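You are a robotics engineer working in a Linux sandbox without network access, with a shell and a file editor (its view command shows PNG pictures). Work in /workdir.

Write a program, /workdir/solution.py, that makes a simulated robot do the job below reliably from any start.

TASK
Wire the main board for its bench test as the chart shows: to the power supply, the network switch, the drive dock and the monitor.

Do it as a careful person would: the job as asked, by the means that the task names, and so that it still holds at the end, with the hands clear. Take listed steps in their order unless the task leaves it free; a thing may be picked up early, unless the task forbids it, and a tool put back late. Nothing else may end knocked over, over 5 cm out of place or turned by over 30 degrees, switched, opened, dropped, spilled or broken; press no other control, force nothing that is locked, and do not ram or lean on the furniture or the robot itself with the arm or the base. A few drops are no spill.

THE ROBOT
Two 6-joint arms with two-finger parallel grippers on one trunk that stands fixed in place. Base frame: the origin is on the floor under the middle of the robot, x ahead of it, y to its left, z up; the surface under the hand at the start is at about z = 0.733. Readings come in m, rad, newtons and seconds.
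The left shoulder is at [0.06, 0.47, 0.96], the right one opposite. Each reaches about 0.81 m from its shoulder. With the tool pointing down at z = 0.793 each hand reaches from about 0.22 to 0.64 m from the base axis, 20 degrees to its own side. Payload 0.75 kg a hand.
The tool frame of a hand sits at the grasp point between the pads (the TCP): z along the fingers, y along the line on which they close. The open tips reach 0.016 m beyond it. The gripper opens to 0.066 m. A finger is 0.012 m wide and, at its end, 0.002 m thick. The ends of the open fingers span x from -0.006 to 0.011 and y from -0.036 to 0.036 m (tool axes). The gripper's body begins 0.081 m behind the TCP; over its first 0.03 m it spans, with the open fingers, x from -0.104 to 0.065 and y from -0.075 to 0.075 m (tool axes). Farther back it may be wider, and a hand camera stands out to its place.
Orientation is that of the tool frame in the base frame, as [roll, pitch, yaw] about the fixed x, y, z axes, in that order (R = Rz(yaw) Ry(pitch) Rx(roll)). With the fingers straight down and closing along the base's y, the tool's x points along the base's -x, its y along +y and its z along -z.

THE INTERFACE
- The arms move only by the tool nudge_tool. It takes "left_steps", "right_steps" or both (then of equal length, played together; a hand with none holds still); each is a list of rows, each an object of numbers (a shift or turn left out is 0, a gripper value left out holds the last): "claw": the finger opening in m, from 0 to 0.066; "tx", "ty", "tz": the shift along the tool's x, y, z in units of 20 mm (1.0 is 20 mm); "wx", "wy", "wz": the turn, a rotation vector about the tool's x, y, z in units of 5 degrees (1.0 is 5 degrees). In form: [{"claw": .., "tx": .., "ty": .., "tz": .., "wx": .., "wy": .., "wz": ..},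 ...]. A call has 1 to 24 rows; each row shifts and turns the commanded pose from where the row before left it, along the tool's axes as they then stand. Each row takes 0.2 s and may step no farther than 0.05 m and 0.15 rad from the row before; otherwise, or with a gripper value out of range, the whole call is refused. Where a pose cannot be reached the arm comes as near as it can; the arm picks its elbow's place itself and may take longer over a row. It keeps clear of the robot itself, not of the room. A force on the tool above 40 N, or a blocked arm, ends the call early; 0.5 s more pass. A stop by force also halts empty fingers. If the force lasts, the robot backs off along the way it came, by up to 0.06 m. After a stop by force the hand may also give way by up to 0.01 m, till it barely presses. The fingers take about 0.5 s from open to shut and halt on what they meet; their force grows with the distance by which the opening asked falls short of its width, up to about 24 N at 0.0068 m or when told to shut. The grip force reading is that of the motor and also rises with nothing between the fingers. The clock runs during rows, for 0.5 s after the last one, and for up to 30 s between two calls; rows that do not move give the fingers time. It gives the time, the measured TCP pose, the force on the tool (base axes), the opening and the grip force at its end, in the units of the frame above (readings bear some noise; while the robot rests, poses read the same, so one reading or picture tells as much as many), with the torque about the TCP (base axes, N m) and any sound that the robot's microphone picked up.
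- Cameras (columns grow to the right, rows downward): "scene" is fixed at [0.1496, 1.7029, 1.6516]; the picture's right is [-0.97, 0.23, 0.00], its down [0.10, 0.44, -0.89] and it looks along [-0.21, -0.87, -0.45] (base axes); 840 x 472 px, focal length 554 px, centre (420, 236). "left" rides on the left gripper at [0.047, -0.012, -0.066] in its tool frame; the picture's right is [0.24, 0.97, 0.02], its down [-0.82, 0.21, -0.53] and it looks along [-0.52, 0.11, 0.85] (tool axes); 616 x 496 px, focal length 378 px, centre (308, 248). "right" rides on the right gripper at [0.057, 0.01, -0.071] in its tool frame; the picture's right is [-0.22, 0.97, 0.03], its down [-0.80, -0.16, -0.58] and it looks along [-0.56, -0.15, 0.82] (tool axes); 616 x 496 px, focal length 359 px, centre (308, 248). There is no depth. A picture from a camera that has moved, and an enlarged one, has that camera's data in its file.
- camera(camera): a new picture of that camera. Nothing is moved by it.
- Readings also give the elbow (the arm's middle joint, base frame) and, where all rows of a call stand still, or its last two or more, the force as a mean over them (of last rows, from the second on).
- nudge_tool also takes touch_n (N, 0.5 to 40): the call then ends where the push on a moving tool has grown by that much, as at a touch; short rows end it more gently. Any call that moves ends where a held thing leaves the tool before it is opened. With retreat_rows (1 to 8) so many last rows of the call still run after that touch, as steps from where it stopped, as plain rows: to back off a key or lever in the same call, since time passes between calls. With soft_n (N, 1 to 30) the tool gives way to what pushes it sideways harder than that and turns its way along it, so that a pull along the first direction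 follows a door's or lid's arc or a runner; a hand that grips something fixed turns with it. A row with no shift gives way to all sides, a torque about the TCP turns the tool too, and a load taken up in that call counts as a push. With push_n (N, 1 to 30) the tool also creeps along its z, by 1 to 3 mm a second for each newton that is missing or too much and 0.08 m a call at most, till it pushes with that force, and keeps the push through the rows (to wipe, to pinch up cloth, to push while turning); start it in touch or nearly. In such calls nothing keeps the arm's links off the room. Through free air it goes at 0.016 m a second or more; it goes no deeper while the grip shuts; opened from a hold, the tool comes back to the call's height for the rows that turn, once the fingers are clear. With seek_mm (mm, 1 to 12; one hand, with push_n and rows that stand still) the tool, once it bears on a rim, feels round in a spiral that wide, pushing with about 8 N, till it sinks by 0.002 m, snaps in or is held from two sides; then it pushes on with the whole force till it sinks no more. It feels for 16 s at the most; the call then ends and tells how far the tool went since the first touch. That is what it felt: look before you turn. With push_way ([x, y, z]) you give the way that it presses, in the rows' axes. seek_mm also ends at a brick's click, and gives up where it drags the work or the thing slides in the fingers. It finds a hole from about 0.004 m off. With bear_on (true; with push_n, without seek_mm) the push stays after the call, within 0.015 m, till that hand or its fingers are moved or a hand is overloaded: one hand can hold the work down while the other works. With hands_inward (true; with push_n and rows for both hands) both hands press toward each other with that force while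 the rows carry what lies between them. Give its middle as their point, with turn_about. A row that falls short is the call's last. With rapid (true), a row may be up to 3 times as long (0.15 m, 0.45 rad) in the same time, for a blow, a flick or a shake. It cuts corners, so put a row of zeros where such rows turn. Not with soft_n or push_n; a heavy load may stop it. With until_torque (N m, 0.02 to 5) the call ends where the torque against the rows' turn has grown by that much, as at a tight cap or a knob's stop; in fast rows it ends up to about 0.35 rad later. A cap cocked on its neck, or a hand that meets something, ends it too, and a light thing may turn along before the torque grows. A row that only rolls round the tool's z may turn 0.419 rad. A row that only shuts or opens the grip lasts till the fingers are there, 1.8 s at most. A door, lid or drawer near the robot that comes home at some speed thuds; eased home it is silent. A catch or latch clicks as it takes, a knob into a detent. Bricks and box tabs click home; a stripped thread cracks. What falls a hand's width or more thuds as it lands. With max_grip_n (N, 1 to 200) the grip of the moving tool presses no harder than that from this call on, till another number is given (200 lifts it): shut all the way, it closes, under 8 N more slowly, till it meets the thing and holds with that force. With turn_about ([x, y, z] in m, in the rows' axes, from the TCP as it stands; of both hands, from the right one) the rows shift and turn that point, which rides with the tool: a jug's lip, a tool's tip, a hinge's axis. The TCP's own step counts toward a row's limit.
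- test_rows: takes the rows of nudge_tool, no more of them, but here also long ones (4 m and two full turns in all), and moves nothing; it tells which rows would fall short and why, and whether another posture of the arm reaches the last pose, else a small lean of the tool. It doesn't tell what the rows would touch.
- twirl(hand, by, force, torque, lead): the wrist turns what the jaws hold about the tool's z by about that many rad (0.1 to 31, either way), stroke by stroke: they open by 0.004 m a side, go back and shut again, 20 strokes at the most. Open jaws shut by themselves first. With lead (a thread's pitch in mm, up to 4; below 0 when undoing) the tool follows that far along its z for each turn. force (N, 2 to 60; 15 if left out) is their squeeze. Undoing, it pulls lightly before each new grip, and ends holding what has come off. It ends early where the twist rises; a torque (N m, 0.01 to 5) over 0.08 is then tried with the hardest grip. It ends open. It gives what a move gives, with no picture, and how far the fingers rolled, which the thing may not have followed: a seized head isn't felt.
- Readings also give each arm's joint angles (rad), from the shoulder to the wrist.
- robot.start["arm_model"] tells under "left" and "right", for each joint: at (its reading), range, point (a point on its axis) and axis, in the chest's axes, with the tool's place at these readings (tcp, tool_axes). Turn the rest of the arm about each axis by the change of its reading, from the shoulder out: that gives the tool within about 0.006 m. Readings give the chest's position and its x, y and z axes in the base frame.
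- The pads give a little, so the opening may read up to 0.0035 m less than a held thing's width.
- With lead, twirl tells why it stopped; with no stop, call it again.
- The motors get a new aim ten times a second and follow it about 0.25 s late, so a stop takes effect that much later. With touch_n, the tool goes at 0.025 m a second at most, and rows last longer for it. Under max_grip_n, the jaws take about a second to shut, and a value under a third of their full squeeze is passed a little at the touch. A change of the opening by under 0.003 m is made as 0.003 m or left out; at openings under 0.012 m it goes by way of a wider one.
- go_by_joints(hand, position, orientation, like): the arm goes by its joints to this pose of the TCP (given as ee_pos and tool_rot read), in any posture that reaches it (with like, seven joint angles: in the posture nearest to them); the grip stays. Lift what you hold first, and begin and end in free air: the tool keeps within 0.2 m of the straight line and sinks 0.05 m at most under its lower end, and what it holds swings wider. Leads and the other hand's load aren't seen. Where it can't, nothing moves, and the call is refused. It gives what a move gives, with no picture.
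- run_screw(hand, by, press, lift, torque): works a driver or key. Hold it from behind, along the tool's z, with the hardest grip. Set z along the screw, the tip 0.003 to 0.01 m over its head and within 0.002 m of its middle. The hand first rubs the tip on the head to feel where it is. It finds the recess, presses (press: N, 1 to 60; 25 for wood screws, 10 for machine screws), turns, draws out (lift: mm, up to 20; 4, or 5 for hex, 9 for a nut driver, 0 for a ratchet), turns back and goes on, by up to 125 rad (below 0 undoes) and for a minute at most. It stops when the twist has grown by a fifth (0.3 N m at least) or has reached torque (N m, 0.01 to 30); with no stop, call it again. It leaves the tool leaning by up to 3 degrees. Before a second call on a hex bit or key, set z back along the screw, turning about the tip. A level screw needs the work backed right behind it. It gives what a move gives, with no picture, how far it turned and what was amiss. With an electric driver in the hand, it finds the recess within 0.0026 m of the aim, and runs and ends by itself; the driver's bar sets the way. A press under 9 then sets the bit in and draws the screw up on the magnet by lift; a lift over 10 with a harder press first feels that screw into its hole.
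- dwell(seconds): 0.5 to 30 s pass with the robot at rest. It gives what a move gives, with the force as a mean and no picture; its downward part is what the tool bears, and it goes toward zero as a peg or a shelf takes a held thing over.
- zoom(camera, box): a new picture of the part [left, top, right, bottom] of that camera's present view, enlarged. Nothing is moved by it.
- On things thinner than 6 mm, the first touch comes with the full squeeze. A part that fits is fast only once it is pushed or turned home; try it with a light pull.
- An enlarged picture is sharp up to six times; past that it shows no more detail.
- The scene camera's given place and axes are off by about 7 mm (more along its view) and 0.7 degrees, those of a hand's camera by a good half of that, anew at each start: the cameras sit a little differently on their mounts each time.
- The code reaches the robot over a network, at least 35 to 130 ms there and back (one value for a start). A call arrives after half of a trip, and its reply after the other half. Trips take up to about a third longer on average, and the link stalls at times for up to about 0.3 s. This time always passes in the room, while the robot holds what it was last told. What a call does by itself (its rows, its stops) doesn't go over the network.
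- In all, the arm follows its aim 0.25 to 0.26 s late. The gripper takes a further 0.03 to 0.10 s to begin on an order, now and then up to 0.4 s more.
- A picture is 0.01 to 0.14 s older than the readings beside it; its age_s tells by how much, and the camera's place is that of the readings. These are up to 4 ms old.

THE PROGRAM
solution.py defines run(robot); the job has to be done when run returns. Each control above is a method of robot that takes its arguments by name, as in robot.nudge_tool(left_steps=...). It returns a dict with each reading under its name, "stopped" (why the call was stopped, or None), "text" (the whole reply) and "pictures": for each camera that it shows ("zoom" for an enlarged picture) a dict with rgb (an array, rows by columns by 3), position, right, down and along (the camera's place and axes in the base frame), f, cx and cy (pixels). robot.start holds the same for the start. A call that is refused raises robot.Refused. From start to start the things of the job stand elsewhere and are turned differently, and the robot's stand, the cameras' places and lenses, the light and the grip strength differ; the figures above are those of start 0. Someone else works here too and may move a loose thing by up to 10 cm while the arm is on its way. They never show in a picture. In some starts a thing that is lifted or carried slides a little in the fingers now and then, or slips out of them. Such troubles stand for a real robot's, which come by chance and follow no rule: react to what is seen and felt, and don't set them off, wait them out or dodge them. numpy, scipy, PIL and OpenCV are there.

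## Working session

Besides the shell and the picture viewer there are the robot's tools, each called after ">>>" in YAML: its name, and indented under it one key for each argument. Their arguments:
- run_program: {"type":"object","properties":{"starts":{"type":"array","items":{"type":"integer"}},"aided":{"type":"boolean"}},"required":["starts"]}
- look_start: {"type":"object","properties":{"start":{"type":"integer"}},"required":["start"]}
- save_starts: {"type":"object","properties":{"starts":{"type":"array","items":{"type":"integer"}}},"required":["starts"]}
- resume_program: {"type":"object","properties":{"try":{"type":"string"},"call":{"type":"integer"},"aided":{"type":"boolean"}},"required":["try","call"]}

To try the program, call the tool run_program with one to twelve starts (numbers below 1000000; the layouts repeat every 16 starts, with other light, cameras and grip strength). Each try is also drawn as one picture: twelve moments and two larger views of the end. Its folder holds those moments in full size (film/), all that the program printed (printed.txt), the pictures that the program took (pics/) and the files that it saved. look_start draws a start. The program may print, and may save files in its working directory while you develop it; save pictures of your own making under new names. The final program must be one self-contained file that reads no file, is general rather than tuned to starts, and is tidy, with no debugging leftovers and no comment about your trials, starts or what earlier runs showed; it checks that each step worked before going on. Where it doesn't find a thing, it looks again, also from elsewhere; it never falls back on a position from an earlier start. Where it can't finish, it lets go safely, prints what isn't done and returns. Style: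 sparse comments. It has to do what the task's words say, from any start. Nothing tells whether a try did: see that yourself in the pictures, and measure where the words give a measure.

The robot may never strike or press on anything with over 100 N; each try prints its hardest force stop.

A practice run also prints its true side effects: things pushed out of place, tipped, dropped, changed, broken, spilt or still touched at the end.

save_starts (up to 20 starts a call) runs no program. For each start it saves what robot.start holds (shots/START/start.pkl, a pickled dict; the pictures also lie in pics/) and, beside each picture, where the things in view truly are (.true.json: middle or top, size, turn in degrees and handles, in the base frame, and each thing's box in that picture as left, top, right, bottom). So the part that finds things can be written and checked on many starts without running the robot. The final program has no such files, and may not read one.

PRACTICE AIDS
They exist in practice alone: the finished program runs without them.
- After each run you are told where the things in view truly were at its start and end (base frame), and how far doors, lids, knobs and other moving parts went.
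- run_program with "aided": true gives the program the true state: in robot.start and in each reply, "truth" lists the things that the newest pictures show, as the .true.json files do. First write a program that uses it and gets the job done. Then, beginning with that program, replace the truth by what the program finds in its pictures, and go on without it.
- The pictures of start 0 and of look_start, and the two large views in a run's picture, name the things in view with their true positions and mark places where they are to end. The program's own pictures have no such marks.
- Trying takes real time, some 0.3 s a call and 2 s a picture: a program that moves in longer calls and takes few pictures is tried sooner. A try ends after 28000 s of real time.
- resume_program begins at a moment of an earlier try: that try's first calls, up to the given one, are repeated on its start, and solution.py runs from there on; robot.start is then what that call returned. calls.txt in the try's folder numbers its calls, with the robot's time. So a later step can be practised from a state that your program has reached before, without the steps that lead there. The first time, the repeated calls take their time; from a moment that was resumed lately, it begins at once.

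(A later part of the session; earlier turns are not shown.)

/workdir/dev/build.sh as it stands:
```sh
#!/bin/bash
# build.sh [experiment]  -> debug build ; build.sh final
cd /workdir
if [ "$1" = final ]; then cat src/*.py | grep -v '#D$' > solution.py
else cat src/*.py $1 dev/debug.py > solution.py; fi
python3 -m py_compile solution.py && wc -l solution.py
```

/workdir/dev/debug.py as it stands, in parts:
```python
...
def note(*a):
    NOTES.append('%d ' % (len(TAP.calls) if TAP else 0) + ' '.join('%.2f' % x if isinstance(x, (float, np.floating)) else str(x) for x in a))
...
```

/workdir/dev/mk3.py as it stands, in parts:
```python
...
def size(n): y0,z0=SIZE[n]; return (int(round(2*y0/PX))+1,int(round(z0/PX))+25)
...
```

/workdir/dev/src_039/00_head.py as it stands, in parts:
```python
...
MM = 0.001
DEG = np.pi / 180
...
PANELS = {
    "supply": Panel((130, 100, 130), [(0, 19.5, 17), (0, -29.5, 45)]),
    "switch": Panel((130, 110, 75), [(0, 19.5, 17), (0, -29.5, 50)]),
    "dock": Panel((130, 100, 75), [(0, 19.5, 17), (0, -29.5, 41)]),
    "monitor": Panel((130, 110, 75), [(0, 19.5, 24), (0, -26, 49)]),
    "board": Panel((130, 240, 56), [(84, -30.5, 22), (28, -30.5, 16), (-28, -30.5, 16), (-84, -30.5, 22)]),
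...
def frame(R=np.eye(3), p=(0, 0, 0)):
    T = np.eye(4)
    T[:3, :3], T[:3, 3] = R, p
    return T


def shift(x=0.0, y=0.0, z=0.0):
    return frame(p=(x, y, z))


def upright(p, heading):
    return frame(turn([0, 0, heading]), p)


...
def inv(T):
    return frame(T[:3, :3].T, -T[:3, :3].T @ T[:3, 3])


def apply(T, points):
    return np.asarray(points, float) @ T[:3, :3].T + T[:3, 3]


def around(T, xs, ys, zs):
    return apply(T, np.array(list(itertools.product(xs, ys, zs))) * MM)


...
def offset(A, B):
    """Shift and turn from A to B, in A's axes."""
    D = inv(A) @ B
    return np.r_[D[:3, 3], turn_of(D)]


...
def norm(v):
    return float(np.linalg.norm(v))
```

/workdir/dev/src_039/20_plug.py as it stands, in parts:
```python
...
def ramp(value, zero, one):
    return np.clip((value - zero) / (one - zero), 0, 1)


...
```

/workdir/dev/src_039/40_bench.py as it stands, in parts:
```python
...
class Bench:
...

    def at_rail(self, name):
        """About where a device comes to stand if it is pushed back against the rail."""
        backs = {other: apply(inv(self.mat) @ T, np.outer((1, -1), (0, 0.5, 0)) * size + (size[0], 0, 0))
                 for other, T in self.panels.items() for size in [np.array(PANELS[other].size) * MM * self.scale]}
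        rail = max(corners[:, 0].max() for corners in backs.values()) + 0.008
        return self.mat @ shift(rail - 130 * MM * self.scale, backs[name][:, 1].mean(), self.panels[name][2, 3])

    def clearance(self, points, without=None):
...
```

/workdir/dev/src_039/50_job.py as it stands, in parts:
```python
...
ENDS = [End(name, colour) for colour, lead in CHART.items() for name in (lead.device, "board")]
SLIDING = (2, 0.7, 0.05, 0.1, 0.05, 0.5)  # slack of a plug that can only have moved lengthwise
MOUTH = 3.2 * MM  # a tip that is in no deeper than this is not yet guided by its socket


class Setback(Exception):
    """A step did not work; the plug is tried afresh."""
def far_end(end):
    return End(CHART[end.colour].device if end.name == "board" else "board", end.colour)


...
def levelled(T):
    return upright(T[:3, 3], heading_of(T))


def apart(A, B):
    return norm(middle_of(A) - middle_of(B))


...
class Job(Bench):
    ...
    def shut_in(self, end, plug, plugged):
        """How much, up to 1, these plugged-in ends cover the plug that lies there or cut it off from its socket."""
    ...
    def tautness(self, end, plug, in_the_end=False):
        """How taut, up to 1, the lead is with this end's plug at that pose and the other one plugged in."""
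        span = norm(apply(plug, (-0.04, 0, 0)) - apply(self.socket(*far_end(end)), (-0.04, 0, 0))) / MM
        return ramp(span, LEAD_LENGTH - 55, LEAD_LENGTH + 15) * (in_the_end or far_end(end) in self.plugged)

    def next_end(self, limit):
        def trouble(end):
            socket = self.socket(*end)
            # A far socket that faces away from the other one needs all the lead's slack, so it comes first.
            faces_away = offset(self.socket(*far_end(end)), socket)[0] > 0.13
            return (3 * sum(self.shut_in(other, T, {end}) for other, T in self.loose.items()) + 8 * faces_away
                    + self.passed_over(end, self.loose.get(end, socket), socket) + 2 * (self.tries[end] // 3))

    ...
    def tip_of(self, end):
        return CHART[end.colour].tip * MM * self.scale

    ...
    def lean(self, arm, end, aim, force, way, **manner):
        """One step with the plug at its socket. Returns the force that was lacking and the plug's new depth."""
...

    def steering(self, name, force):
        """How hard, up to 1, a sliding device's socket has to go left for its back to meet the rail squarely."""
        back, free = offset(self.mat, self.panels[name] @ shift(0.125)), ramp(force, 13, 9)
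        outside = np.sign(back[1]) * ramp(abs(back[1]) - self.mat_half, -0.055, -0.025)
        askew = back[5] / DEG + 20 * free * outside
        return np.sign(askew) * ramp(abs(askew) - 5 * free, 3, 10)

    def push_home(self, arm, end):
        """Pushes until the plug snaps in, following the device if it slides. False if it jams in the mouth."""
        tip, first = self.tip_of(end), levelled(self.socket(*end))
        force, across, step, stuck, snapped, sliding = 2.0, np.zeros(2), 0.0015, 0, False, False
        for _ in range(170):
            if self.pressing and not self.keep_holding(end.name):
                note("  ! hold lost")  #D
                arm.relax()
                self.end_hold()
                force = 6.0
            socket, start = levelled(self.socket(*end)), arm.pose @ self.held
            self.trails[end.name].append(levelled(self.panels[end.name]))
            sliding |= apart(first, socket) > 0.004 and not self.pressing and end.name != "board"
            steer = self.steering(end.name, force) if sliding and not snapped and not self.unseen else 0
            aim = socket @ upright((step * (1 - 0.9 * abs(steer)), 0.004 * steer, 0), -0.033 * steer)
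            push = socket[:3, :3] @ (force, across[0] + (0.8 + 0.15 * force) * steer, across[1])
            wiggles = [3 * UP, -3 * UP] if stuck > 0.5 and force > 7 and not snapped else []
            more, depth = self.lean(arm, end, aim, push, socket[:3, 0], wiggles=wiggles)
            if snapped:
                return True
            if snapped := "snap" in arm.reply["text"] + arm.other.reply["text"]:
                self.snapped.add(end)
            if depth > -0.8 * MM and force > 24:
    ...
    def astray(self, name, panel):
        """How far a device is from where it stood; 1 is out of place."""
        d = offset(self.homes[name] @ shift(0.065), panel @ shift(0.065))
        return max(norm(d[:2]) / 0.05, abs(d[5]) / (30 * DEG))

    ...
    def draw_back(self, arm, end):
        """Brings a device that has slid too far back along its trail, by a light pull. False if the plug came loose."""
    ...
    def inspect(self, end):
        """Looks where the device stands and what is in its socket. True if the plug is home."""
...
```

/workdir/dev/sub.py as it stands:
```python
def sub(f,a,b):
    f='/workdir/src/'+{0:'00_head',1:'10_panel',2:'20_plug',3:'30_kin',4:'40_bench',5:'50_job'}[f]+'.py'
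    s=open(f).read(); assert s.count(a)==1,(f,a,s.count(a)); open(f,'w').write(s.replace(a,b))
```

```bash
cd /workdir && python3 - <<'E'
import glob,re,numpy as np
out=[]
for r in sorted(glob.glob('/workdir/runs/03[0128]_*/notes.txt')):
    t=open(r).read()
    sec=''.join(x for x in t.split('=====') if x.startswith('  supply'))
    F=[(int(f),float(s.split()[0]),np.array(d.split(),float)) for f,s,d in re.findall(r' f (-?\d+) \[.*?\] \S+ \d+ \[(.*?)\] dev \[(.*?)\]',sec)]
    k=[i for i,x in enumerate(F) if np.linalg.norm((x[2]-F[0][2])[:2])>4]
    if k: out.append('%s:F%d d%.1f s%.0f'%(r.split('start')[1].split('/')[0],F[k[0]][0],F[k[0]][1],np.linalg.norm((F[k[0]][2]-F[0][2])[:2])))
print(' | '.join(out))
E
sed -n 264,296p src/50_job.py; sed -n 143,165p src/40_bench.py
```

```text
80:F9 d0.8 s5 | 83:F6 d-4.2 s8 | 84:F5 d-4.8 s20 | 87:F9 d-2.7 s5 | 92:F7 d-4.5 s9 | 95:F8 d-2.9 s13 | 111:F7 d-4.2 s11 | 81:F7 d-4.3 s4 | 85:F11 d1.0 s7 | 88:F7 d-3.4 s4 | 89:F7 d1.4 s9 | 90:F7 d-3.6 s5 | 91:F9 d-3.3 s4 | 93:F10 d-1.2 s4 | 99:F9 d-3.9 s4 | 114:F11 d-3.8 s5 | 115:F6 d-3.7 s11 | 116:F9 d-4.1 s4 | 118:F7 d-3.4 s12 | 119:F7 d-2.6 s18 | 120:F6 d-5.1 s4 | 124:F8 d-3.8 s10 | 125:F11 d-2.9 s4 | 127:F7 d-0.6 s10 | 131:F6 d-0.0 s8 | 1016:F7 d-4.6 s5 | 136:F7 d-4.2 s8 | 168:F6 d-3.7 s9 | 184:F7 d-5.4 s4
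    def course(self, end):
        """The way, seen from above, that a lead takes once both its plugs are in."""
        a, b = self.socket(*end), self.socket(*far_end(end))
        u, bulge = np.linspace(0, 1, 40)[:, None], np.arange(0.04, 0.3, 0.005)[:, None, None]
        start, goal = apply(a, (-0.04, 0, 0)), apply(b, (-0.04, 0, 0))
        inward = (1 - u) * a[:3, 0] + u * b[:3, 0]
        curves = start + u * u * (3 - 2 * u) * (goal - start) - 3 * u * (1 - u) * bulge * inward
        lengths = np.linalg.norm(np.diff(curves, axis=1), axis=2).sum(axis=1)
        curve = curves[abs(lengths - LEAD_LENGTH * MM).argmin()]
        return np.float32([apply(a, (0.1, 0, 0)), *curve, apply(b, (0.1, 0, 0))])[:, :2].copy()

    def within_course(self, end, points):
        """How far each point lies inside the bight of a plugged-in lead; below 0 outside it."""
        course = self.course(end)
        return np.array([cv2.pointPolygonTest(course, tuple(point[:2]), True) for point in points])

    def shut_in(self, end, plug, plugged):
        """How much, up to 1, these plugged-in ends cover the plug that lies there or cut it off from its socket."""
        worst = 0
        for other in plugged - {end}:
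            x, y, _ = apply(inv(self.socket(*other)), middle_of(plug)) / MM
            if far_end(other) in plugged - {end}:
                socket, *body = self.within_course(other, [apply(self.socket(*end), (-0.03, 0, 0)),
                                                           *around(plug, (0, -15, -30), (0,), (0,))])
                worst = max(worst, socket < 0 < body[1], ramp(min(map(abs, body)), 0.036, 0.004),
                            ramp(abs(y) - np.interp(-x, (70, 95, 110), (52, 32, -10)), 10, -10))
            else:
                worst = max(worst, ramp(abs(y) - np.interp(-x, (70, 95, 140, 170), (52, 32, 28, -10)), 10, -10))
        return float(worst)

    def passed_over(self, end, start, goal):
        """How many other loose plugs lie between two places."""
        return sum((start - T)[1, 3] * (goal - T)[1, 3] < 0 for other, T in self.loose.items() if other != end)
    def clearance(self, points, without=None):
        """Distance of each point from the nearest device or plugged-in plug; below 0 inside it."""
        gaps = []
        for name in set(self.panels) - {without}:
            x, y, z = np.moveaxis(apply(inv(self.panels[name]), points) / (MM * self.scale), -1, 0)
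            boxes = [(*box, 0) for box in SOLIDS[name]]
            boxes += [(-48, 0, middle, CHART[colour].body[1] / 2, SOCKET_Z + 7, SOCKET_Z - 7)
                      for colour, middle in sockets_of(name).items() if (name, colour) in self.plugged]
            for front, back, middle, half, top, bottom in boxes:
                d = np.stack([np.maximum(front - x, x - back), abs(y - middle) - half,
                              np.maximum(z + SOCKET_Z - top, bottom - SOCKET_Z - z)])
                gaps.append(np.linalg.norm(np.maximum(d, 0), axis=0) + np.minimum(d.max(axis=0), 0))
        return np.min(gaps, axis=0) * MM * self.scale

    def in_sight(self, view, points):
        rays = points + np.linspace(0, 0.8, 25)[:, None, None] * (view.pose[:3, 3] - points)
        return self.clearance(rays).min(axis=0, initial=1) > 0

    def mat_colour(self, view):
        spots = np.vstack([apply(panel, [(x, y, 0) for x in np.arange(-0.25, 0, 0.012)
                                         for y in np.linspace(-0.5, 0.5, 12) * PANELS[name].size[1] * MM])
                           for name, panel in self.panels.items()])
        spots[:, 2] = self.table
```

```bash
cd /workdir/dev && python3 - <<'E'
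from sub import sub
sub(4,'''    def at_rail(self, name):
        """About where a device comes to stand if it is pushed back against the rail."""
        backs = {other: apply(inv(self.mat) @ T, np.outer((1, -1), (0, 0.5, 0)) * size + (size[0], 0, 0))
                 for other, T in self.panels.items() for size in [np.array(PANELS[other].size) * MM * self.scale]}
        rail = max(corners[:, 0].max() for corners in backs.values()) + 0.008
        return self.mat @ shift(rail - 130 * MM * self.scale, backs[name][:, 1].mean(), self.panels[name][2, 3])
''','''    def back_corners(self, name):
        """A device's rear corners in the mat's frame."""
        depth, width, _ = np.array(PANELS[name].size) * self.scale
        return around(inv(self.mat) @ self.panels[name], (depth,), (-width / 2, width / 2), (0,))

    def rail(self, without=None):
        """About how far back on the mat the rail runs: just behind the rearmost device."""
        return max(self.back_corners(name)[:, 0].max() for name in set(self.panels) - {without}) + 0.008

    def at_rail(self, name):
        """About where a device comes to stand if it is pushed back against the rail."""
        x = self.rail() - PANELS[name].size[0] * MM * self.scale
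        return self.mat @ shift(x, self.back_corners(name)[:, 1].mean(), self.panels[name][2, 3])
''')
sub(5,'''is not yet guided by its socket
''','''is not yet guided by its socket
PIVOT = 0.11  # a device whose socket is moved sideways turns about a point this far behind it
''')
sub(5,'''            socket = self.socket(*end)
            # A far socket that faces away from the other one needs all the lead's slack, so it comes first.
            faces_away = offset(self.socket(*far_end(end)), socket)[0] > 0.13
            return (3 * sum(self.shut_in(other, T, {end}) for other, T in self.loose.items()) + 8 * faces_away
''','''            socket, far = self.socket(*end), far_end(end)
            # The far end comes first if it needs all the lead's slack: it faces away or has to be swung outward.
            waits = offset(self.socket(*far), socket)[0] > 0.13 or self.misses_rail(far.name)
            return (3 * sum(self.shut_in(other, T, {end}) for other, T in self.loose.items()) + 8 * waits
''')
sub(5,'''    def steering(self, name, force):
        """How hard, up to 1, a sliding device's socket has to go left for its back to meet the rail squarely."""
        back, free = offset(self.mat, self.panels[name] @ shift(0.125)), ramp(force, 13, 9)
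        outside = np.sign(back[1]) * ramp(abs(back[1]) - self.mat_half, -0.055, -0.025)
        askew = back[5] / DEG + 20 * free * outside
        return np.sign(askew) * ramp(abs(askew) - 5 * free, 3, 10)
''','''    def pivot(self, name):
        """Of a device's pivot: its distance from the rail, its place across the mat and its heading on it."""
        x, y, *_, heading = offset(self.mat, levelled(self.panels[name]) @ shift(PIVOT))
        return self.rail() - x, y, heading

    def misses_rail(self, name):
        ahead, y, heading = self.pivot(name)
        return abs(y + ahead * np.tan(heading)) > self.mat_half - 0.01

    def bearing(self, name):
        """The squarest heading on the mat at which a sliding device meets the rail within its ends."""
        ahead, y, _ = self.pivot(name)
        return -np.sign(y) * np.clip(np.arctan2(abs(y) - self.mat_half + 0.022, max(ahead, 0.05)), 0, 20 * DEG)

    def steering(self, name, force):
        """How hard, up to 1, a sliding device's socket has to go left for its back to meet the rail squarely."""
        free = ramp(force, 13, 9)
        askew = (self.pivot(name)[2] - free * self.bearing(name)) / DEG
        return np.sign(askew) * ramp(abs(askew) - 5 * free, 3, 10)

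    def swing(self, arm, end):
        """Turns a device on the spot, by the plug that sticks in it, until it heads for the rail."""
        force, stuck, side = 2.0, 0, np.sign(self.pivot(end.name)[1])
        for _ in range(60):
            socket = levelled(self.socket(*end))
            if side * (self.pivot(end.name)[2] - self.bearing(end.name)) < 2 * DEG or self.tautness(end, socket) > 0.3:
                break
            self.trails[end.name].append(levelled(self.panels[end.name]))
            aim, way = socket @ upright((PIVOT, 0, 0), -0.04 * side) @ shift(-PIVOT), side * socket[:3, 1]
            more, depth = self.lean(arm, end, aim, force * way + 1.5 * socket[:3, 0], way)
            stuck += force == 6 and apart(socket, self.socket(*end)) < MM
            if more is None or stuck > 2 or self.unseen or depth + self.tip_of(end) < MOUTH:
                break
            force = np.clip(force + 0.8 * more, 0, 6)
''')
sub(5,'''        force, across, step, stuck, snapped, sliding = 2.0, np.zeros(2), 0.0015, 0, False, False
''','''        force, across, step, stuck, swings, snapped, sliding = 2.0, np.zeros(2), 0.0015, 0, 0, False, False
''')
sub(5,'''            socket, start = levelled(self.socket(*end)), arm.pose @ self.held
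            self.trails[end.name].append(levelled(self.panels[end.name]))
            sliding |= apart(first, socket) > 0.004 and not self.pressing and end.name != "board"
            steer = self.steering(end.name, force) if sliding and not snapped and not self.unseen else 0
''','''            sliding |= apart(first, self.socket(*end)) > 0.004 and not self.pressing and end.name != "board"
            steerable = sliding and not snapped and not self.unseen
            if steerable and force < 12 and swings < 5 and self.misses_rail(end.name):
                self.swing(arm, end)
                swings += 1
            if self.rail() > self.rail(without=end.name) + 0.045:
                self.draw_back(arm, end)
                raise Setback(f"the {end.name} slid past the rail")
            socket, start = levelled(self.socket(*end)), arm.pose @ self.held
            self.trails[end.name].append(levelled(self.panels[end.name]))
            steer = self.steering(end.name, force) if steerable else 0
''')
E
cd /workdir; python3 - <<'E'
# how far is the rearmost device behind the second one, at the start?
import glob,re,numpy as np
seen={}
for r in glob.glob('/workdir/runs/03[0128]_*/notes.txt'):
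    t=open(r).read(); s=int(r.split('start')[1].split('/')[0])
    dev={k:np.array([float(x),float(y),float(h)]) for k,x,y,h in re.findall(r"'(\w+)': '\((\S+) (\S+) \S+ h(\S+)\)'",t)}
    my,mh,half=map(float,re.search(r'mat \S+ \(0 (\S+) \S+ h(\S+)\) (\S+)',t).groups()); sc=float(re.search(r'survey \S+ (\S+)',t)[1])/100
    R=lambda a:np.array([[np.cos(np.radians(a)),-np.sin(np.radians(a))],[np.sin(np.radians(a)),np.cos(np.radians(a))]])
    inm=lambda d,p:R(-mh)@(d[:2]+R(d[2])@np.array(p)-(0,my))
    W=dict(supply=50,switch=55,board=120,dock=50,monitor=55)
    b={n:max(inm(dev[n],(130*sc,k*W[n]*sc))[0] for k in(1,-1)) for n in W}; m=max(b.values())
    d=dev['monitor']
    seen[s%16]=' '.join('%s %3.0f'%(n[:2],m-v) for n,v in b.items())+'  monitor out %.0f h %.0f'%(-inm(d,(110,0))[1]-half,d[2]-mh)
for k in sorted(seen): print(k,seen[k])
E
dev/build.sh
```

```text
0 su  68 sw  17 bo  27 do   5 mo   0  monitor out -76 h 1
1 su  14 sw  12 bo  16 do   0 mo  13  monitor out -74 h -1
2 su  29 sw  12 bo   4 do   0 mo   0  monitor out -75 h -0
3 su  60 sw   0 bo   3 do  22 mo   3  monitor out -68 h 4
4 su  57 sw  17 bo   0 do   8 mo  16  monitor out -74 h 3
5 su   7 sw   3 bo   8 do   5 mo   0  monitor out -75 h 0
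6 su  18 sw  17 bo   1 do  15 mo   0  monitor out -74 h -0
7 su   9 sw  19 bo   5 do  50 mo   0  monitor out -76 h 0
8 su  60 sw  35 bo  26 do   0 mo   2  monitor out -73 h -0
9 su  47 sw  34 bo   0 do  25 mo   0  monitor out -75 h -0
10 su  47 sw  10 bo  10 do  18 mo   0  monitor out -73 h -0
11 su  23 sw   0 bo  10 do  35 mo   6  monitor out -69 h -3
12 su  26 sw   0 bo  10 do   4 mo   4  monitor out -70 h -1
13 su   0 sw  11 bo  18 do   3 mo  25  monitor out -61 h -1
14 su   0 sw  35 bo   1 do  15 mo  31  monitor out -85 h 11
15 su  29 sw  23 bo   0 do  16 mo   0  monitor out -75 h 0
2215 solution.py
```

```bash
cd /workdir && cat > dev/x5.py <<'E'

_next = Job.next_end
def _red_only(self, limit):
    end = _next(self, limit)
    if end and end.colour != "red":
        for e in ENDS[:2]:
            self.inspect(e)
        note("ASTRAY", self.astray("supply", self.panels["supply"]))
        del ENDS[2:]
        raise Setback("red only")
    return end
Job.next_end = _red_only
E
dev/build.sh dev/x5.py
```

```text
2227 solution.py
```

>>> run_program:
  starts: [2004,116,84,52,111,90,119,184]

```text
start 2004: the program ran to its end; ended at 589 s after 629 calls; force stops 0; side effects: none; picture: runs/040_start2004/film.png
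truly, at the start (base frame, m): red lead middle [0.322, 0.199, 0.746]; red plug middle [0.448, 0.246, 0.75], turned -91.0 degrees; red plug middle [0.43, 0.168, 0.75], turned -73.0 degrees; yellow lead middle [0.314, -0.029, 0.746]; yellow plug middle [0.398, 0.067, 0.75], turned -61.0 degrees; yellow plug middle [0.44, -0.011, 0.751], turned -59.0 degrees; blue lead middle [0.358, -0.055, 0.747]; blue plug middle [0.487, -0.105, 0.749], turned -127.0 degrees; blue plug middle [0.4, -0.166, 0.749], turned -135.0 degrees; white lead middle [0.364, -0.338, 0.746]; white plug middle [0.458, -0.243, 0.75], turned -65.0 degrees; white plug middle [0.474, -0.319, 0.75], turned -55.0 degrees; network switch middle [0.59, 0.114, 0.78], turned -87.0 degrees; bench power supply middle [0.54, 0.279, 0.807], turned -37.0 degrees; main board test rig middle [0.607, -0.096, 0.771], turned -89.0 degrees; drive dock middle [0.599, -0.296, 0.804], turned -92.0 degrees
truly, at the end (base frame, m): red lead middle [0.404, 0.08, 0.765]; red plug middle [0.484, 0.227, 0.787], turned -53.0 degrees; red plug middle [0.531, -0.016, 0.787], turned -90.0 degrees; yellow lead middle [0.308, -0.022, 0.746]; yellow plug middle [0.428, 0.06, 0.75], turned -76.0 degrees; yellow plug middle [0.423, -0.069, 0.75], turned -82.0 degrees; blue lead middle [0.334, -0.08, 0.747]; blue plug middle [0.462, -0.128, 0.749], turned -121.0 degrees; blue plug middle [0.393, -0.174, 0.749], turned -122.0 degrees; white lead middle [0.351, -0.304, 0.746]; white plug middle [0.459, -0.226, 0.75], turned -80.0 degrees; white plug middle [0.476, -0.359, 0.75], turned -89.0 degrees; test monitor middle [0.588, -0.434, 0.843], turned -88.0 degrees; green memory card middle [0.507, 0.564, 0.756], turned -90.0 degrees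; bench power supply middle [0.544, 0.27, 0.807], turned -55.0 degrees; clock coin cell middle [0.571, 0.489, 0.756], turned -90.0 degrees
Stopped: red only

start 116: the program ran to its end; ended at 699 s after 706 calls; force stops 1, the hardest at 40 N; side effects: none; picture: runs/040_start116/film.png
truly, at the start (base frame, m): red lead middle [0.322, 0.199, 0.746]; red plug middle [0.448, 0.246, 0.75], turned -91.0 degrees; red plug middle [0.43, 0.168, 0.75], turned -73.0 degrees; yellow lead middle [0.314, -0.029, 0.746]; yellow plug middle [0.398, 0.067, 0.75], turned -61.0 degrees; yellow plug middle [0.44, -0.011, 0.751], turned -59.0 degrees; blue lead middle [0.358, -0.055, 0.747]; blue plug middle [0.487, -0.105, 0.749], turned -127.0 degrees; blue plug middle [0.4, -0.167, 0.749], turned -135.0 degrees; white lead middle [0.363, -0.338, 0.746]; white plug middle [0.458, -0.244, 0.75], turned -65.0 degrees; white plug middle [0.474, -0.319, 0.75], turned -56.0 degrees; network switch middle [0.59, 0.114, 0.78], turned -87.0 degrees; bench power supply middle [0.54, 0.279, 0.807], turned -38.0 degrees; main board test rig middle [0.607, -0.097, 0.771], turned -89.0 degrees; drive dock middle [0.599, -0.296, 0.804], turned -92.0 degrees
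truly, at the end (base frame, m): red lead middle [0.411, 0.087, 0.765]; red plug middle [0.494, 0.239, 0.786], turned -54.0 degrees; red plug middle [0.531, -0.021, 0.788], turned -92.0 degrees; yellow lead middle [0.309, -0.026, 0.746]; yellow plug middle [0.426, 0.059, 0.75], turned -74.0 degrees; yellow plug middle [0.422, -0.059, 0.75], turned -73.0 degrees; blue lead middle [0.338, -0.076, 0.747]; blue plug middle [0.46, -0.132, 0.749], turned -128.0 degrees; blue plug middle [0.394, -0.172, 0.749], turned -123.0 degrees; white lead middle [0.354, -0.339, 0.746]; white plug middle [0.458, -0.244, 0.75], turned -64.0 degrees; white plug middle [0.474, -0.36, 0.75], turned -77.0 degrees; test monitor middle [0.588, -0.434, 0.843], turned -88.0 degrees; green memory card middle [0.507, 0.564, 0.756], turned -90.0 degrees; bench power supply middle [0.555, 0.282, 0.807], turned -55.0 degrees; drive dock middle [0.599, -0.296, 0.804], turned -92.0 degrees
Stopped: red only

start 84: the program ran to its end; ended at 794 s after 836 calls; force stops 1, the hardest at 40 N; side effects: none; picture: runs/040_start84/film.png
truly, at the start (base frame, m): red lead middle [0.322, 0.199, 0.746]; red plug middle [0.448, 0.246, 0.75], turned -91.0 degrees; red plug middle [0.43, 0.168, 0.75], turned -73.0 degrees; yellow lead middle [0.314, -0.029, 0.746]; yellow plug middle [0.398, 0.067, 0.75], turned -61.0 degrees; yellow plug middle [0.44, -0.011, 0.751], turned -59.0 degrees; blue lead middle [0.358, -0.055, 0.747]; blue plug middle [0.487, -0.105, 0.749], turned -127.0 degrees; blue plug middle [0.4, -0.166, 0.749], turned -135.0 degrees; white lead middle [0.364, -0.338, 0.746]; white plug middle [0.458, -0.243, 0.75], turned -65.0 degrees; white plug middle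 [0.474, -0.319, 0.75], turned -55.0 degrees; network switch middle [0.59, 0.114, 0.78], turned -87.0 degrees; main board test rig middle [0.607, -0.096, 0.771], turned -89.0 degrees; bench power supply middle [0.54, 0.279, 0.807], turned -37.0 degrees; drive dock middle [0.599, -0.296, 0.804], turned -92.0 degrees
truly, at the end (base frame, m): red lead middle [0.425, 0.145, 0.769]; red plug middle [0.469, 0.323, 0.787], turned -86.0 degrees; red plug middle [0.531, -0.017, 0.787], turned -89.0 degrees; yellow lead middle [0.276, -0.015, 0.746]; yellow plug middle [0.354, 0.099, 0.75], turned -64.0 degrees; yellow plug middle [0.424, -0.068, 0.75], turned -90.0 degrees; blue lead middle [0.341, -0.082, 0.747]; blue plug middle [0.466, -0.141, 0.749], turned -125.0 degrees; blue plug middle [0.394, -0.174, 0.749], turned -121.0 degrees; white lead middle [0.354, -0.339, 0.746]; white plug middle [0.458, -0.244, 0.75], turned -63.0 degrees; white plug middle [0.474, -0.36, 0.75], turned -77.0 degrees; wireless card middle [0.506, 0.484, 0.756], turned -90.0 degrees; bench power supply middle [0.544, 0.325, 0.807], turned -90.0 degrees; test monitor middle [0.588, -0.434, 0.843], turned -88.0 degrees; green memory card middle [0.507, 0.564, 0.756], turned -90.0 degrees
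Stopped: red only

start 52: the program ran to its end; ended at 557 s after 605 calls; force stops 0; side effects: none; picture: runs/040_start52/film.png
truly, at the start (base frame, m): red lead middle [0.322, 0.199, 0.746]; red plug middle [0.448, 0.246, 0.75], turned -91.0 degrees; red plug middle [0.43, 0.168, 0.75], turned -73.0 degrees; yellow lead middle [0.314, -0.029, 0.746]; yellow plug middle [0.398, 0.067, 0.75], turned -61.0 degrees; yellow plug middle [0.44, -0.011, 0.751], turned -59.0 degrees; blue lead middle [0.358, -0.055, 0.747]; blue plug middle [0.487, -0.105, 0.749], turned -127.0 degrees; blue plug middle [0.4, -0.166, 0.749], turned -135.0 degrees; white lead middle [0.364, -0.338, 0.746]; white plug middle [0.458, -0.243, 0.75], turned -65.0 degrees; white plug middle [0.474, -0.319, 0.75], turned -55.0 degrees; drive dock middle [0.599, -0.296, 0.804], turned -92.0 degrees; test monitor middle [0.588, -0.434, 0.843], turned -88.0 degrees; network switch middle [0.59, 0.114, 0.78], turned -87.0 degrees; bench power supply middle [0.54, 0.279, 0.807], turned -37.0 degrees
truly, at the end (base frame, m): red lead middle [0.4, 0.081, 0.765]; red plug middle [0.479, 0.229, 0.787], turned -54.0 degrees; red plug middle [0.527, -0.015, 0.787], turned -89.0 degrees; yellow lead middle [0.309, -0.022, 0.746]; yellow plug middle [0.428, 0.061, 0.75], turned -76.0 degrees; yellow plug middle [0.424, -0.063, 0.75], turned -77.0 degrees; blue lead middle [0.339, -0.076, 0.747]; blue plug middle [0.459, -0.132, 0.749], turned -128.0 degrees; blue plug middle [0.394, -0.175, 0.749], turned -125.0 degrees; white lead middle [0.354, -0.338, 0.746]; white plug middle [0.458, -0.244, 0.75], turned -64.0 degrees; white plug middle [0.474, -0.36, 0.75],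 turned -78.0 degrees; test monitor middle [0.588, -0.434, 0.843], turned -88.0 degrees; bench power supply middle [0.54, 0.272, 0.807], turned -55.0 degrees; green memory card middle [0.507, 0.564, 0.756], turned -90.0 degrees; clock coin cell middle [0.571, 0.489, 0.756], turned -90.0 degrees
Stopped: red only

start 111: the program ran to its end; ended at 479 s after 496 calls; force stops 0; side effects: none; picture: runs/040_start111/film.png
truly, at the start (base frame, m): red lead middle [0.331, 0.204, 0.74]; red plug middle [0.401, 0.31, 0.743], turned -54.0 degrees; red plug middle [0.453, 0.237, 0.743], turned -54.0 degrees; yellow lead middle [0.353, 0.175, 0.742]; yellow plug middle [0.449, 0.112, 0.744], turned -153.0 degrees; yellow plug middle [0.422, 0.079, 0.744], turned -118.0 degrees; blue lead middle [0.382, -0.033, 0.74]; blue plug middle [0.497, -0.01, 0.743], turned -145.0 degrees; blue plug middle [0.461, -0.168, 0.743], turned -133.0 degrees; white lead middle [0.31, -0.323, 0.739]; white plug middle [0.372, -0.195, 0.743], turned -64.0 degrees; white plug middle [0.45, -0.334, 0.743], turned -63.0 degrees; drive dock middle [0.617, -0.169, 0.797], turned -91.0 degrees; network switch middle [0.567, 0.268, 0.773], turned -82.0 degrees; main board test rig middle [0.585, 0.044, 0.764], turned -68.0 degrees; test monitor middle [0.655, -0.315, 0.836], turned -84.0 degrees
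truly, at the end (base frame, m): red lead middle [0.431, 0.278, 0.758]; red plug middle [0.494, 0.455, 0.78], turned -96.0 degrees; red plug middle [0.498, 0.106, 0.78], turned -74.0 degrees; yellow lead middle [0.334, 0.149, 0.74]; yellow plug middle [0.479, 0.171, 0.744], turned -99.0 degrees; yellow plug middle [0.408, 0.038, 0.744], turned -119.0 degrees; blue lead middle [0.332, -0.084, 0.74]; blue plug middle [0.435, -0.029, 0.743], turned -113.0 degrees; blue plug middle [0.457, -0.165, 0.743], turned -113.0 degrees; white lead middle [0.31, -0.323, 0.739]; white plug middle [0.372, -0.195, 0.743], turned -64.0 degrees; white plug middle [0.45, -0.334, 0.743], turned -63.0 degrees; bench power supply middle [0.567, 0.444, 0.8], turned -99.0 degrees; network switch middle [0.567, 0.268, 0.773], turned -82.0 degrees; green memory card middle [0.439, 0.745, 0.749], turned -69.0 degrees; test monitor middle [0.655, -0.315, 0.836], turned -84.0 degrees
Stopped: red only

start 90: the program ran to its end; ended at 402 s after 414 calls; force stops 0; side effects: none; picture: runs/040_start90/film.png
truly, at the start (base frame, m): red lead middle [0.301, 0.283, 0.749]; red plug middle [0.444, 0.283, 0.753], turned -102.0 degrees; red plug middle [0.376, 0.197, 0.753], turned -109.0 degrees; yellow lead middle [0.291, 0.015, 0.75]; yellow plug middle [0.401, 0.066, 0.754], turned -105.0 degrees; yellow plug middle [0.416, -0.059, 0.754], turned -83.0 degrees; blue lead middle [0.339, -0.17, 0.749]; blue plug middle [0.444, -0.097, 0.753], turned -69.0 degrees; blue plug middle [0.465, -0.208, 0.753], turned -90.0 degrees; white lead middle [0.346, -0.331, 0.749]; white plug middle [0.458, -0.274, 0.753], turned -88.0 degrees; white plug middle [0.46, -0.341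, 0.753], turned -66.0 degrees; drive dock middle [0.568, -0.251, 0.807], turned -94.0 degrees; network switch middle [0.592, 0.166, 0.783], turned -114.0 degrees; test monitor middle [0.575, -0.401, 0.845], turned -94.0 degrees; main board test rig middle [0.577, -0.061, 0.774], turned -100.0 degrees
truly, at the end (base frame, m): red lead middle [0.437, 0.204, 0.768]; red plug middle [0.505, 0.369, 0.789], turned -95.0 degrees; red plug middle [0.528, 0.031, 0.789], turned -103.0 degrees; yellow lead middle [0.333, 0.084, 0.75]; yellow plug middle [0.466, 0.17, 0.754], turned -91.0 degrees; yellow plug middle [0.418, -0.052, 0.754], turned -106.0 degrees; blue lead middle [0.339, -0.17, 0.749]; blue plug middle [0.444, -0.097, 0.753], turned -69.0 degrees; blue plug middle [0.465, -0.208, 0.753], turned -90.0 degrees; white lead middle [0.319, -0.331, 0.749]; white plug middle [0.402, -0.271, 0.753], turned -88.0 degrees; white plug middle [0.461, -0.339, 0.753], turned -77.0 degrees; bench power supply middle [0.577, 0.359, 0.809], turned -98.0 degrees; test monitor middle [0.575, -0.401, 0.845], turned -94.0 degrees; wireless card middle [0.532, 0.519, 0.76], turned -94.0 degrees; green memory card middle [0.537, 0.599, 0.759], turned -94.0 degrees
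Stopped: red only

start 119: the program ran to its end; ended at 420 s after 401 calls; force stops 0; side effects: none; picture: runs/040_start119/film.png
truly, at the start (base frame, m): red lead middle [0.268, 0.197, 0.729]; red plug middle [0.391, 0.221, 0.734], turned -100.0 degrees; red plug middle [0.376, 0.133, 0.734], turned -99.0 degrees; yellow lead middle [0.381, 0.261, 0.731]; yellow plug middle [0.484, 0.197, 0.734], turned -158.0 degrees; yellow plug middle [0.435, 0.158, 0.734], turned -153.0 degrees; blue lead middle [0.303, -0.092, 0.73]; blue plug middle [0.414, -0.122, 0.733], turned -125.0 degrees; blue plug middle [0.378, -0.203, 0.733], turned -131.0 degrees; white lead middle [0.356, -0.294, 0.73]; white plug middle [0.493, -0.299, 0.734], turned -117.0 degrees; white plug middle [0.439, -0.358, 0.734], turned -94.0 degrees; drive dock middle [0.556, -0.17, 0.786], turned -93.0 degrees; network switch middle [0.593, 0.225, 0.763], turned -82.0 degrees; test monitor middle [0.601, -0.335, 0.824], turned -92.0 degrees; main board test rig middle [0.601, 0.009, 0.754], turned -95.0 degrees
truly, at the end (base frame, m): red lead middle [0.44, 0.235, 0.748]; red plug middle [0.535, 0.38, 0.77], turned -78.0 degrees; red plug middle [0.54, 0.094, 0.77], turned -97.0 degrees; yellow lead middle [0.327, 0.255, 0.731]; yellow plug middle [0.485, 0.225, 0.734], turned -124.0 degrees; yellow plug middle [0.322, 0.116, 0.735], turned -164.0 degrees; blue lead middle [0.303, -0.092, 0.73]; blue plug middle [0.414, -0.122, 0.733], turned -125.0 degrees; blue plug middle [0.378, -0.203, 0.733], turned -131.0 degrees; white lead middle [0.356, -0.294, 0.73]; white plug middle [0.493, -0.299, 0.734], turned -117.0 degrees; white plug middle [0.439, -0.358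, 0.734], turned -94.0 degrees; bench power supply middle [0.605, 0.394, 0.789], turned -80.0 degrees; test monitor middle [0.601, -0.335, 0.824], turned -92.0 degrees; green memory card middle [0.525, 0.663, 0.74], turned -92.0 degrees; drive dock middle [0.556, -0.17, 0.786], turned -93.0 degrees
Stopped: red only

start 184: the program ran to its end; ended at 373 s after 380 calls; force stops 0; side effects: none; picture: runs/040_start184/film.png
truly, at the start (base frame, m): red lead middle [0.303, 0.374, 0.74]; red plug middle [0.422, 0.441, 0.744], turned -73.0 degrees; red plug middle [0.413, 0.324, 0.744], turned -103.0 degrees; yellow lead middle [0.375, 0.204, 0.74]; yellow plug middle [0.47, 0.283, 0.744], turned -65.0 degrees; yellow plug middle [0.508, 0.177, 0.744], turned -88.0 degrees; blue lead middle [0.363, 0.028, 0.74]; blue plug middle [0.507, -0.003, 0.743], turned -128.0 degrees; blue plug middle [0.422, -0.052, 0.743], turned -103.0 degrees; white lead middle [0.422, -0.245, 0.74]; white plug middle [0.421, -0.101, 0.744], turned -26.0 degrees; white plug middle [0.537, -0.185, 0.744], turned -26.0 degrees; network switch middle [0.581, 0.325, 0.773], turned -74.0 degrees; drive dock middle [0.663, -0.056, 0.797], turned -85.0 degrees; bench power supply middle [0.539, 0.506, 0.799], turned -81.0 degrees; main board test rig middle [0.608, 0.129, 0.764], turned -79.0 degrees
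truly, at the end (base frame, m): red lead middle [0.409, 0.336, 0.757]; red plug middle [0.493, 0.5, 0.78], turned -80.0 degrees; red plug middle [0.497, 0.191, 0.781], turned -78.0 degrees; yellow lead middle [0.373, 0.177, 0.741]; yellow plug middle [0.472, 0.283, 0.744], turned -57.0 degrees; yellow plug middle [0.501, 0.117, 0.744], turned -95.0 degrees; blue lead middle [0.363, 0.028, 0.74]; blue plug middle [0.507, -0.003, 0.743], turned -128.0 degrees; blue plug middle [0.422, -0.052, 0.743], turned -103.0 degrees; white lead middle [0.422, -0.245, 0.74]; white plug middle [0.421, -0.101, 0.744], turned -26.0 degrees; white plug middle [0.537, -0.185, 0.744], turned -26.0 degrees; bench power supply middle [0.564, 0.511, 0.799], turned -82.0 degrees; network switch middle [0.581, 0.325, 0.773], turned -74.0 degrees
Stopped: red only
```

```bash
cd /workdir && python3 dev/sup.py 040; grep -h -E "=====|SETBACK|ASTRAY|!" runs/040_start{84,116,2004}/notes.txt | cut -c1-140;  awk '/=====  supply red/{f=1} /=====  board red/{f=0} f' runs/040_start84/notes.txt | grep -E " (f|pull) |!" | cut -c1-110 | awk '{a[NR]=$0} END{for(i=1;i<=NR;i++) if(i%4==0||i>NR-10||a[i]~/!/) print a[i]}'
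```

```text
 4 040_start116   h   53 back out   13 to rail  103 | end h   -4 out   -8 to rail    7 F 21 steps  46 steered  11 hold 0
 4 040_start2004  h   52 back out   11 to rail   92 | end h   -6 out  -23 to rail   -2 F 15 steps  35 steered   1 hold 0
 4 040_start52    h   53 back out   13 to rail  104 | end h   -4 out  -21 to rail    9 F 16 steps  42 steered   2 hold 0
 4 040_start84    h   53 back out   13 to rail  103 | end h   -4 out    5 to rail    6 F 23 steps  87 steered  58 hold 0
 7 040_start119   h   29 back out  -16 to rail   39 | end h  -15 out  -16 to rail    7 F 14 steps  16 steered   0 hold 0
 8 040_start184   h    3 back out  -18 to rail   77 | end h    1 out  -16 to rail   14 F 14 steps  25 steered   0 hold 0
10 040_start90    h   12 back out    2 to rail   63 | end h  -16 out  -10 to rail    5 F 16 steps  26 steered   2 hold 0
15 040_start111   h   11 back out    3 to rail   47 | end h  -15 out   -3 to rail    4 F 19 steps  24 steered   8 hold 0
104 ===== clear monitor white
131 ===== clear board blue
161 ===== clear board yellow
201 ===== clear switch yellow
239 ===== clear board red
277 =====  supply red
599   ! heard: snap
665 ===== clear switch yellow
698 =====  board red
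816   ! heard: snap | stopped in row 1 (left hand): the force on the tool passed its limit at 40 N (the readings are from after the stop); t
834 ASTRAY 1.74
36 ===== clear monitor white
64 ===== clear board blue
94 ===== clear board yellow
104 SETBACK the plug is no longer where it was seen
109 ===== clear board yellow
151 ===== clear switch yellow
189 ===== clear board red
226 =====  supply red
417   ! heard: snap
509 =====  board red
630   ! stopped in row 6 (left hand): the force on the tool passed its limit at 40 N (the readings are from after the stop); the commanded p
631 SETBACK the plug did not go home
637 =====  board red
685   ! heard: snap
704 ASTRAY 0.60
36 ===== clear monitor white
62 ===== clear board white
92 ===== clear board blue
124 ===== clear board yellow
166 ===== clear switch yellow
207 ===== clear board red
244 =====  supply red
408   ! heard: snap
514 =====  board red
607   ! heard: snap
627 ASTRAY 0.58
320   f 3 [-2  6 -2] 1.00 10 [-7.9 -0.2  0.2  0.1 -0.2] dev [ 0.6 -0.1  0.1] slip -0.14 side 0.31
328   f 6 [-6  5 -3] 0.97 11 [-6.7 -0.2  0.   0.2 -0.2] dev [ 0.3 -0.4  0.1] slip -0.23 side 0.75
336   f 6 [-6 -4  3] 0.97 10 [-6.4 -0.3 -0.2  0.1 -0.2] dev [ 0.4 -0.4  0.1] slip -0.33 side 0.37
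344   f 10 [-9 -8 -4] 0.93 7 [-4.5 -0.3 -0.2  0.  -0.5] dev [ 0.4 -0.6 -0.1] slip -1.25 side 0.09
352   pull 4 [ -1 -12  -4] 0.73 10 [-3.2 -0.2  1.4 -0.3 -0.7] dev [17.8  5.  -2.6] slip -2.50 side 2.38
360   pull 3 [  0 -11  -3] 0.77 13 [-3.2 -0.3  1.  -0.3  0.2] dev [ 20.1  22.8 -12.4] slip -2.61 side 3.72
368   pull 4 [  2 -10  -2] 0.70 12 [-3.2 -0.3  0.5 -0.4  0.3] dev [ 24.9  38.7 -21.7] slip -2.85 side 4.48
376   pull 4 [  3 -10  -4] 0.73 13 [-3.2 -0.2  0.1 -0.1 -0.1] dev [ 34.6  56.1 -33.5] slip -3.04 side 3.73
384   pull 4 [ 4 -7 -4] 0.70 13 [-3.2 -0.2  0.1  0.  -0.5] dev [ 48.5  69.9 -46.8] slip -3.27 side 3.32
392   pull 4 [ 3 -6 -3] 0.77 13 [-3.2  0.  -0.1 -0.1 -1.5] dev [ 62.9  79.1 -54.7] slip -3.48 side 3.79
400   pull 7 [ 6 -8 -5] 0.74 14 [-3.3  0.3  0.4 -0.2 -3.5] dev [ 67.6  81.4 -56.6] slip -3.44 side 6.06
408   pull 3 [ 0 -4  5] 0.68 14 [-2.7  0.2  3.7 -0.5 -3.2] dev [ 74.2  72.4 -56.8] slip -3.47 side 2.06
416   pull 7 [-2 -6  2] 0.68 14 [-2.7  0.7  0.8 -0.1 -3.4] dev [ 74.2  72.1 -56.8] slip -3.76 side 6.06
424   pull 3 [-8 -2  4] 0.71 14 [-2.6  0.9  2.  -0.3 -3. ] dev [ 76.8  68.6 -56.8] slip -3.68 side 2.06
432   pull 7 [-1 -8  4] 0.65 14 [-2.6  0.9  1.1 -0.3 -3.1] dev [ 77.   68.7 -56.8] slip -3.81 side 5.93
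440   f 4 [-9 -1  2] 0.65 14 [-2.7  0.8  1.1 -0.3 -2.2] dev [ 78.2  66.8 -56.8] slip -3.80 side 1.77
448   pull 6 [-2 -6  0] 0.65 14 [-2.7  0.8  0.9 -0.1 -3. ] dev [ 78.3  66.9 -56.8] slip -3.89 side 5.11
456   f 3 [-10  -1   4] 0.68 14 [-2.7  0.7  0.9 -0.3 -2.6] dev [ 78.8  66.2 -56.8] slip -3.86 side 1.52
464   pull 6 [ 1 -6  0] 0.65 14 [-2.7  0.7  0.7 -0.1 -3.3] dev [ 78.9  66.2 -56.8] slip -3.92 side 5.21
472   f 4 [-11  -1   2] 0.65 14 [-2.7  0.8  0.7 -0.2 -2.9] dev [ 79.   66.2 -56.8] slip -3.96 side 1.56
480   f 4 [-11  -1   6] 0.65 14 [-2.6  0.7  1.3 -0.1 -2.4] dev [ 81.2  62.9 -56.9] slip -3.86 side 1.57
488   f 4 [-10  -1   1] 0.68 14 [-2.6  0.6  1.7 -0.2 -2.4] dev [ 84.1  58.8 -57.1] slip -3.88 side 1.81
496   f 3 [-12   0   4] 0.68 14 [-2.5  0.5  1.2 -0.1 -2.6] dev [ 87.4  54.8 -57.2] slip -3.99 side 1.42
504   f 2 [-9  0  4] 0.61 14 [-2.4  0.3  0.5  0.  -2.5] dev [ 90.   51.4 -57.3] slip -4.22 side 1.39
512   f 2 [-12  -1   5] 0.58 14 [-2.3  0.2  0.2 -0.  -2.5] dev [ 92.3  48.2 -57.4] slip -4.32 side 1.19
520   f 4 [-12   0   2] 0.58 14 [-2.3  0.3  0.4 -0.  -2.5] dev [ 94.3  45.5 -57.3] slip -4.32 side 1.75
528   f 2 [-11  -1   4] 0.61 14 [-2.2  0.4  0.7  0.  -2.7] dev [ 98.   40.5 -57.4] slip -4.41 side 1.24
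536   f 3 [-11  -1   4] 0.58 14 [-2.1  0.2  0.3  0.1 -2.5] dev [ 99.3  38.4 -57.4] slip -4.56 side 1.28
544   f 3 [-13  -1   2] 0.68 14 [-2.1  0.5  1.   0.  -2.5] dev [102.2  35.  -57.4] slip -4.30 side 1.44
552   f 2 [-9 -2  3] 0.68 14 [-2.   0.5  1.  -0.2 -2.5] dev [105.6  30.3 -57.3] slip -4.37 side 1.58
560   f 4 [-11  -2   0] 0.68 14 [-2.   0.4  0.7 -0.  -2.4] dev [107.9  27.5 -57.4] slip -4.53 side 1.78
568   f 4 [-13  -1   2] 0.61 14 [-1.9  0.3  0.7 -0.1 -2.4] dev [109.6  24.8 -57.4] slip -4.60 side 1.69
576   f 9 [-21   0   6] 0.58 14 [-1.7  0.2 -0.3  0.  -2.4] dev [109.9  24.3 -57.4] slip -4.00 side 2.40
584   f 16 [-28   3   5] 0.65 14 [-0.8 -0.6 -0.8  0.5  0.2] dev [110.   24.5 -57.3] slip -4.46 side -0.63
592   f 22 [-29   2   2] 0.45 14 [ 2.4 -0.5  0.5 -0.2  0.2] dev [109.9  24.2 -57.4] slip -4.52 side -0.49
599   ! heard: snap
607   pull 5 [12  0 -3] 0.19 12 [10.5 -0.3  1.7 -0.2 -0.1] dev [107.   28.9 -57.2] slip 0.00 side -0.34
615   pull 6 [11 -1 -1] 0.23 13 [10.4 -0.3  1.2 -0.  -0.3] dev [ 98.6  40.1 -57. ] slip 0.00 side -0.46
623   pull 5 [10 -1 -1] 0.26 12 [10.1 -0.2  1.1 -0.  -0.1] dev [ 88.7  53.5 -56.6] slip 0.00 side -0.44
631   pull 7 [11 -1 -2] 0.20 12 [10.  -0.2  0.9  0.  -0.2] dev [ 80.3  64.7 -56.3] slip 0.00 side -0.58
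639   pull 6 [ 7  1 -4] 0.26 12 [ 9.8 -0.4  1.  -0.1 -0.6] dev [ 65.9  72.5 -53.4] slip 0.00 side -4.69
641   pull 6 [-7  8  5] 0.23 13 [ 9.8 -0.4  1.1 -0.1  0.4] dev [ 62.6  71.8 -52.1] slip 0.00 side -5.19
643   pull 7 [-7 10  6] 0.19 13 [ 9.8 -0.2  1.1 -0.2  1.9] dev [ 62.5  71.9 -52.1] slip 0.00 side -5.46
645   pull 8 [0 8 7] 0.19 13 [ 9.8 -0.1  1.1 -0.2  2.2] dev [ 62.3  71.9 -52. ] slip 0.00 side -6.39
647   pull 9 [ 0 10  8] 0.19 13 [ 9.8 -0.1  1.1 -0.2  2.2] dev [ 62.4  71.9 -52. ] slip 0.00 side -7.33
649   pull 11 [ 0 11  8] 0.26 13 [ 9.8 -0.1  1.1 -0.2  2.2] dev [ 62.4  72.  -52. ] slip 0.00 side -8.30
651   pull 12 [-2 12  9] 0.23 13 [ 9.8 -0.1  1.1 -0.2  2.2] dev [ 62.4  71.9 -52. ] slip 0.00 side -9.29
653   pull 13 [-3 13 10] 0.23 13 [ 9.8 -0.1  1.1 -0.2  2.2] dev [ 62.4  72.  -52. ] slip 0.00 side -10.25
655   pull 13 [-3 14  9] 0.23 13 [ 9.8 -0.1  1.1 -0.2  2.3] dev [ 62.4  72.  -52. ] slip 0.00 side -10.82
657   pull 13 [-2 13  8] 0.23 13 [ 9.7 -0.1  1.1 -0.2  2.3] dev [ 62.5  72.  -52. ] slip 0.00 side -10.82
659   pull 13 [ 0 14  7] 0.26 13 [ 9.7 -0.1  1.1 -0.2  2.2] dev [ 62.4  72.  -52. ] slip 0.00 side -10.83
```

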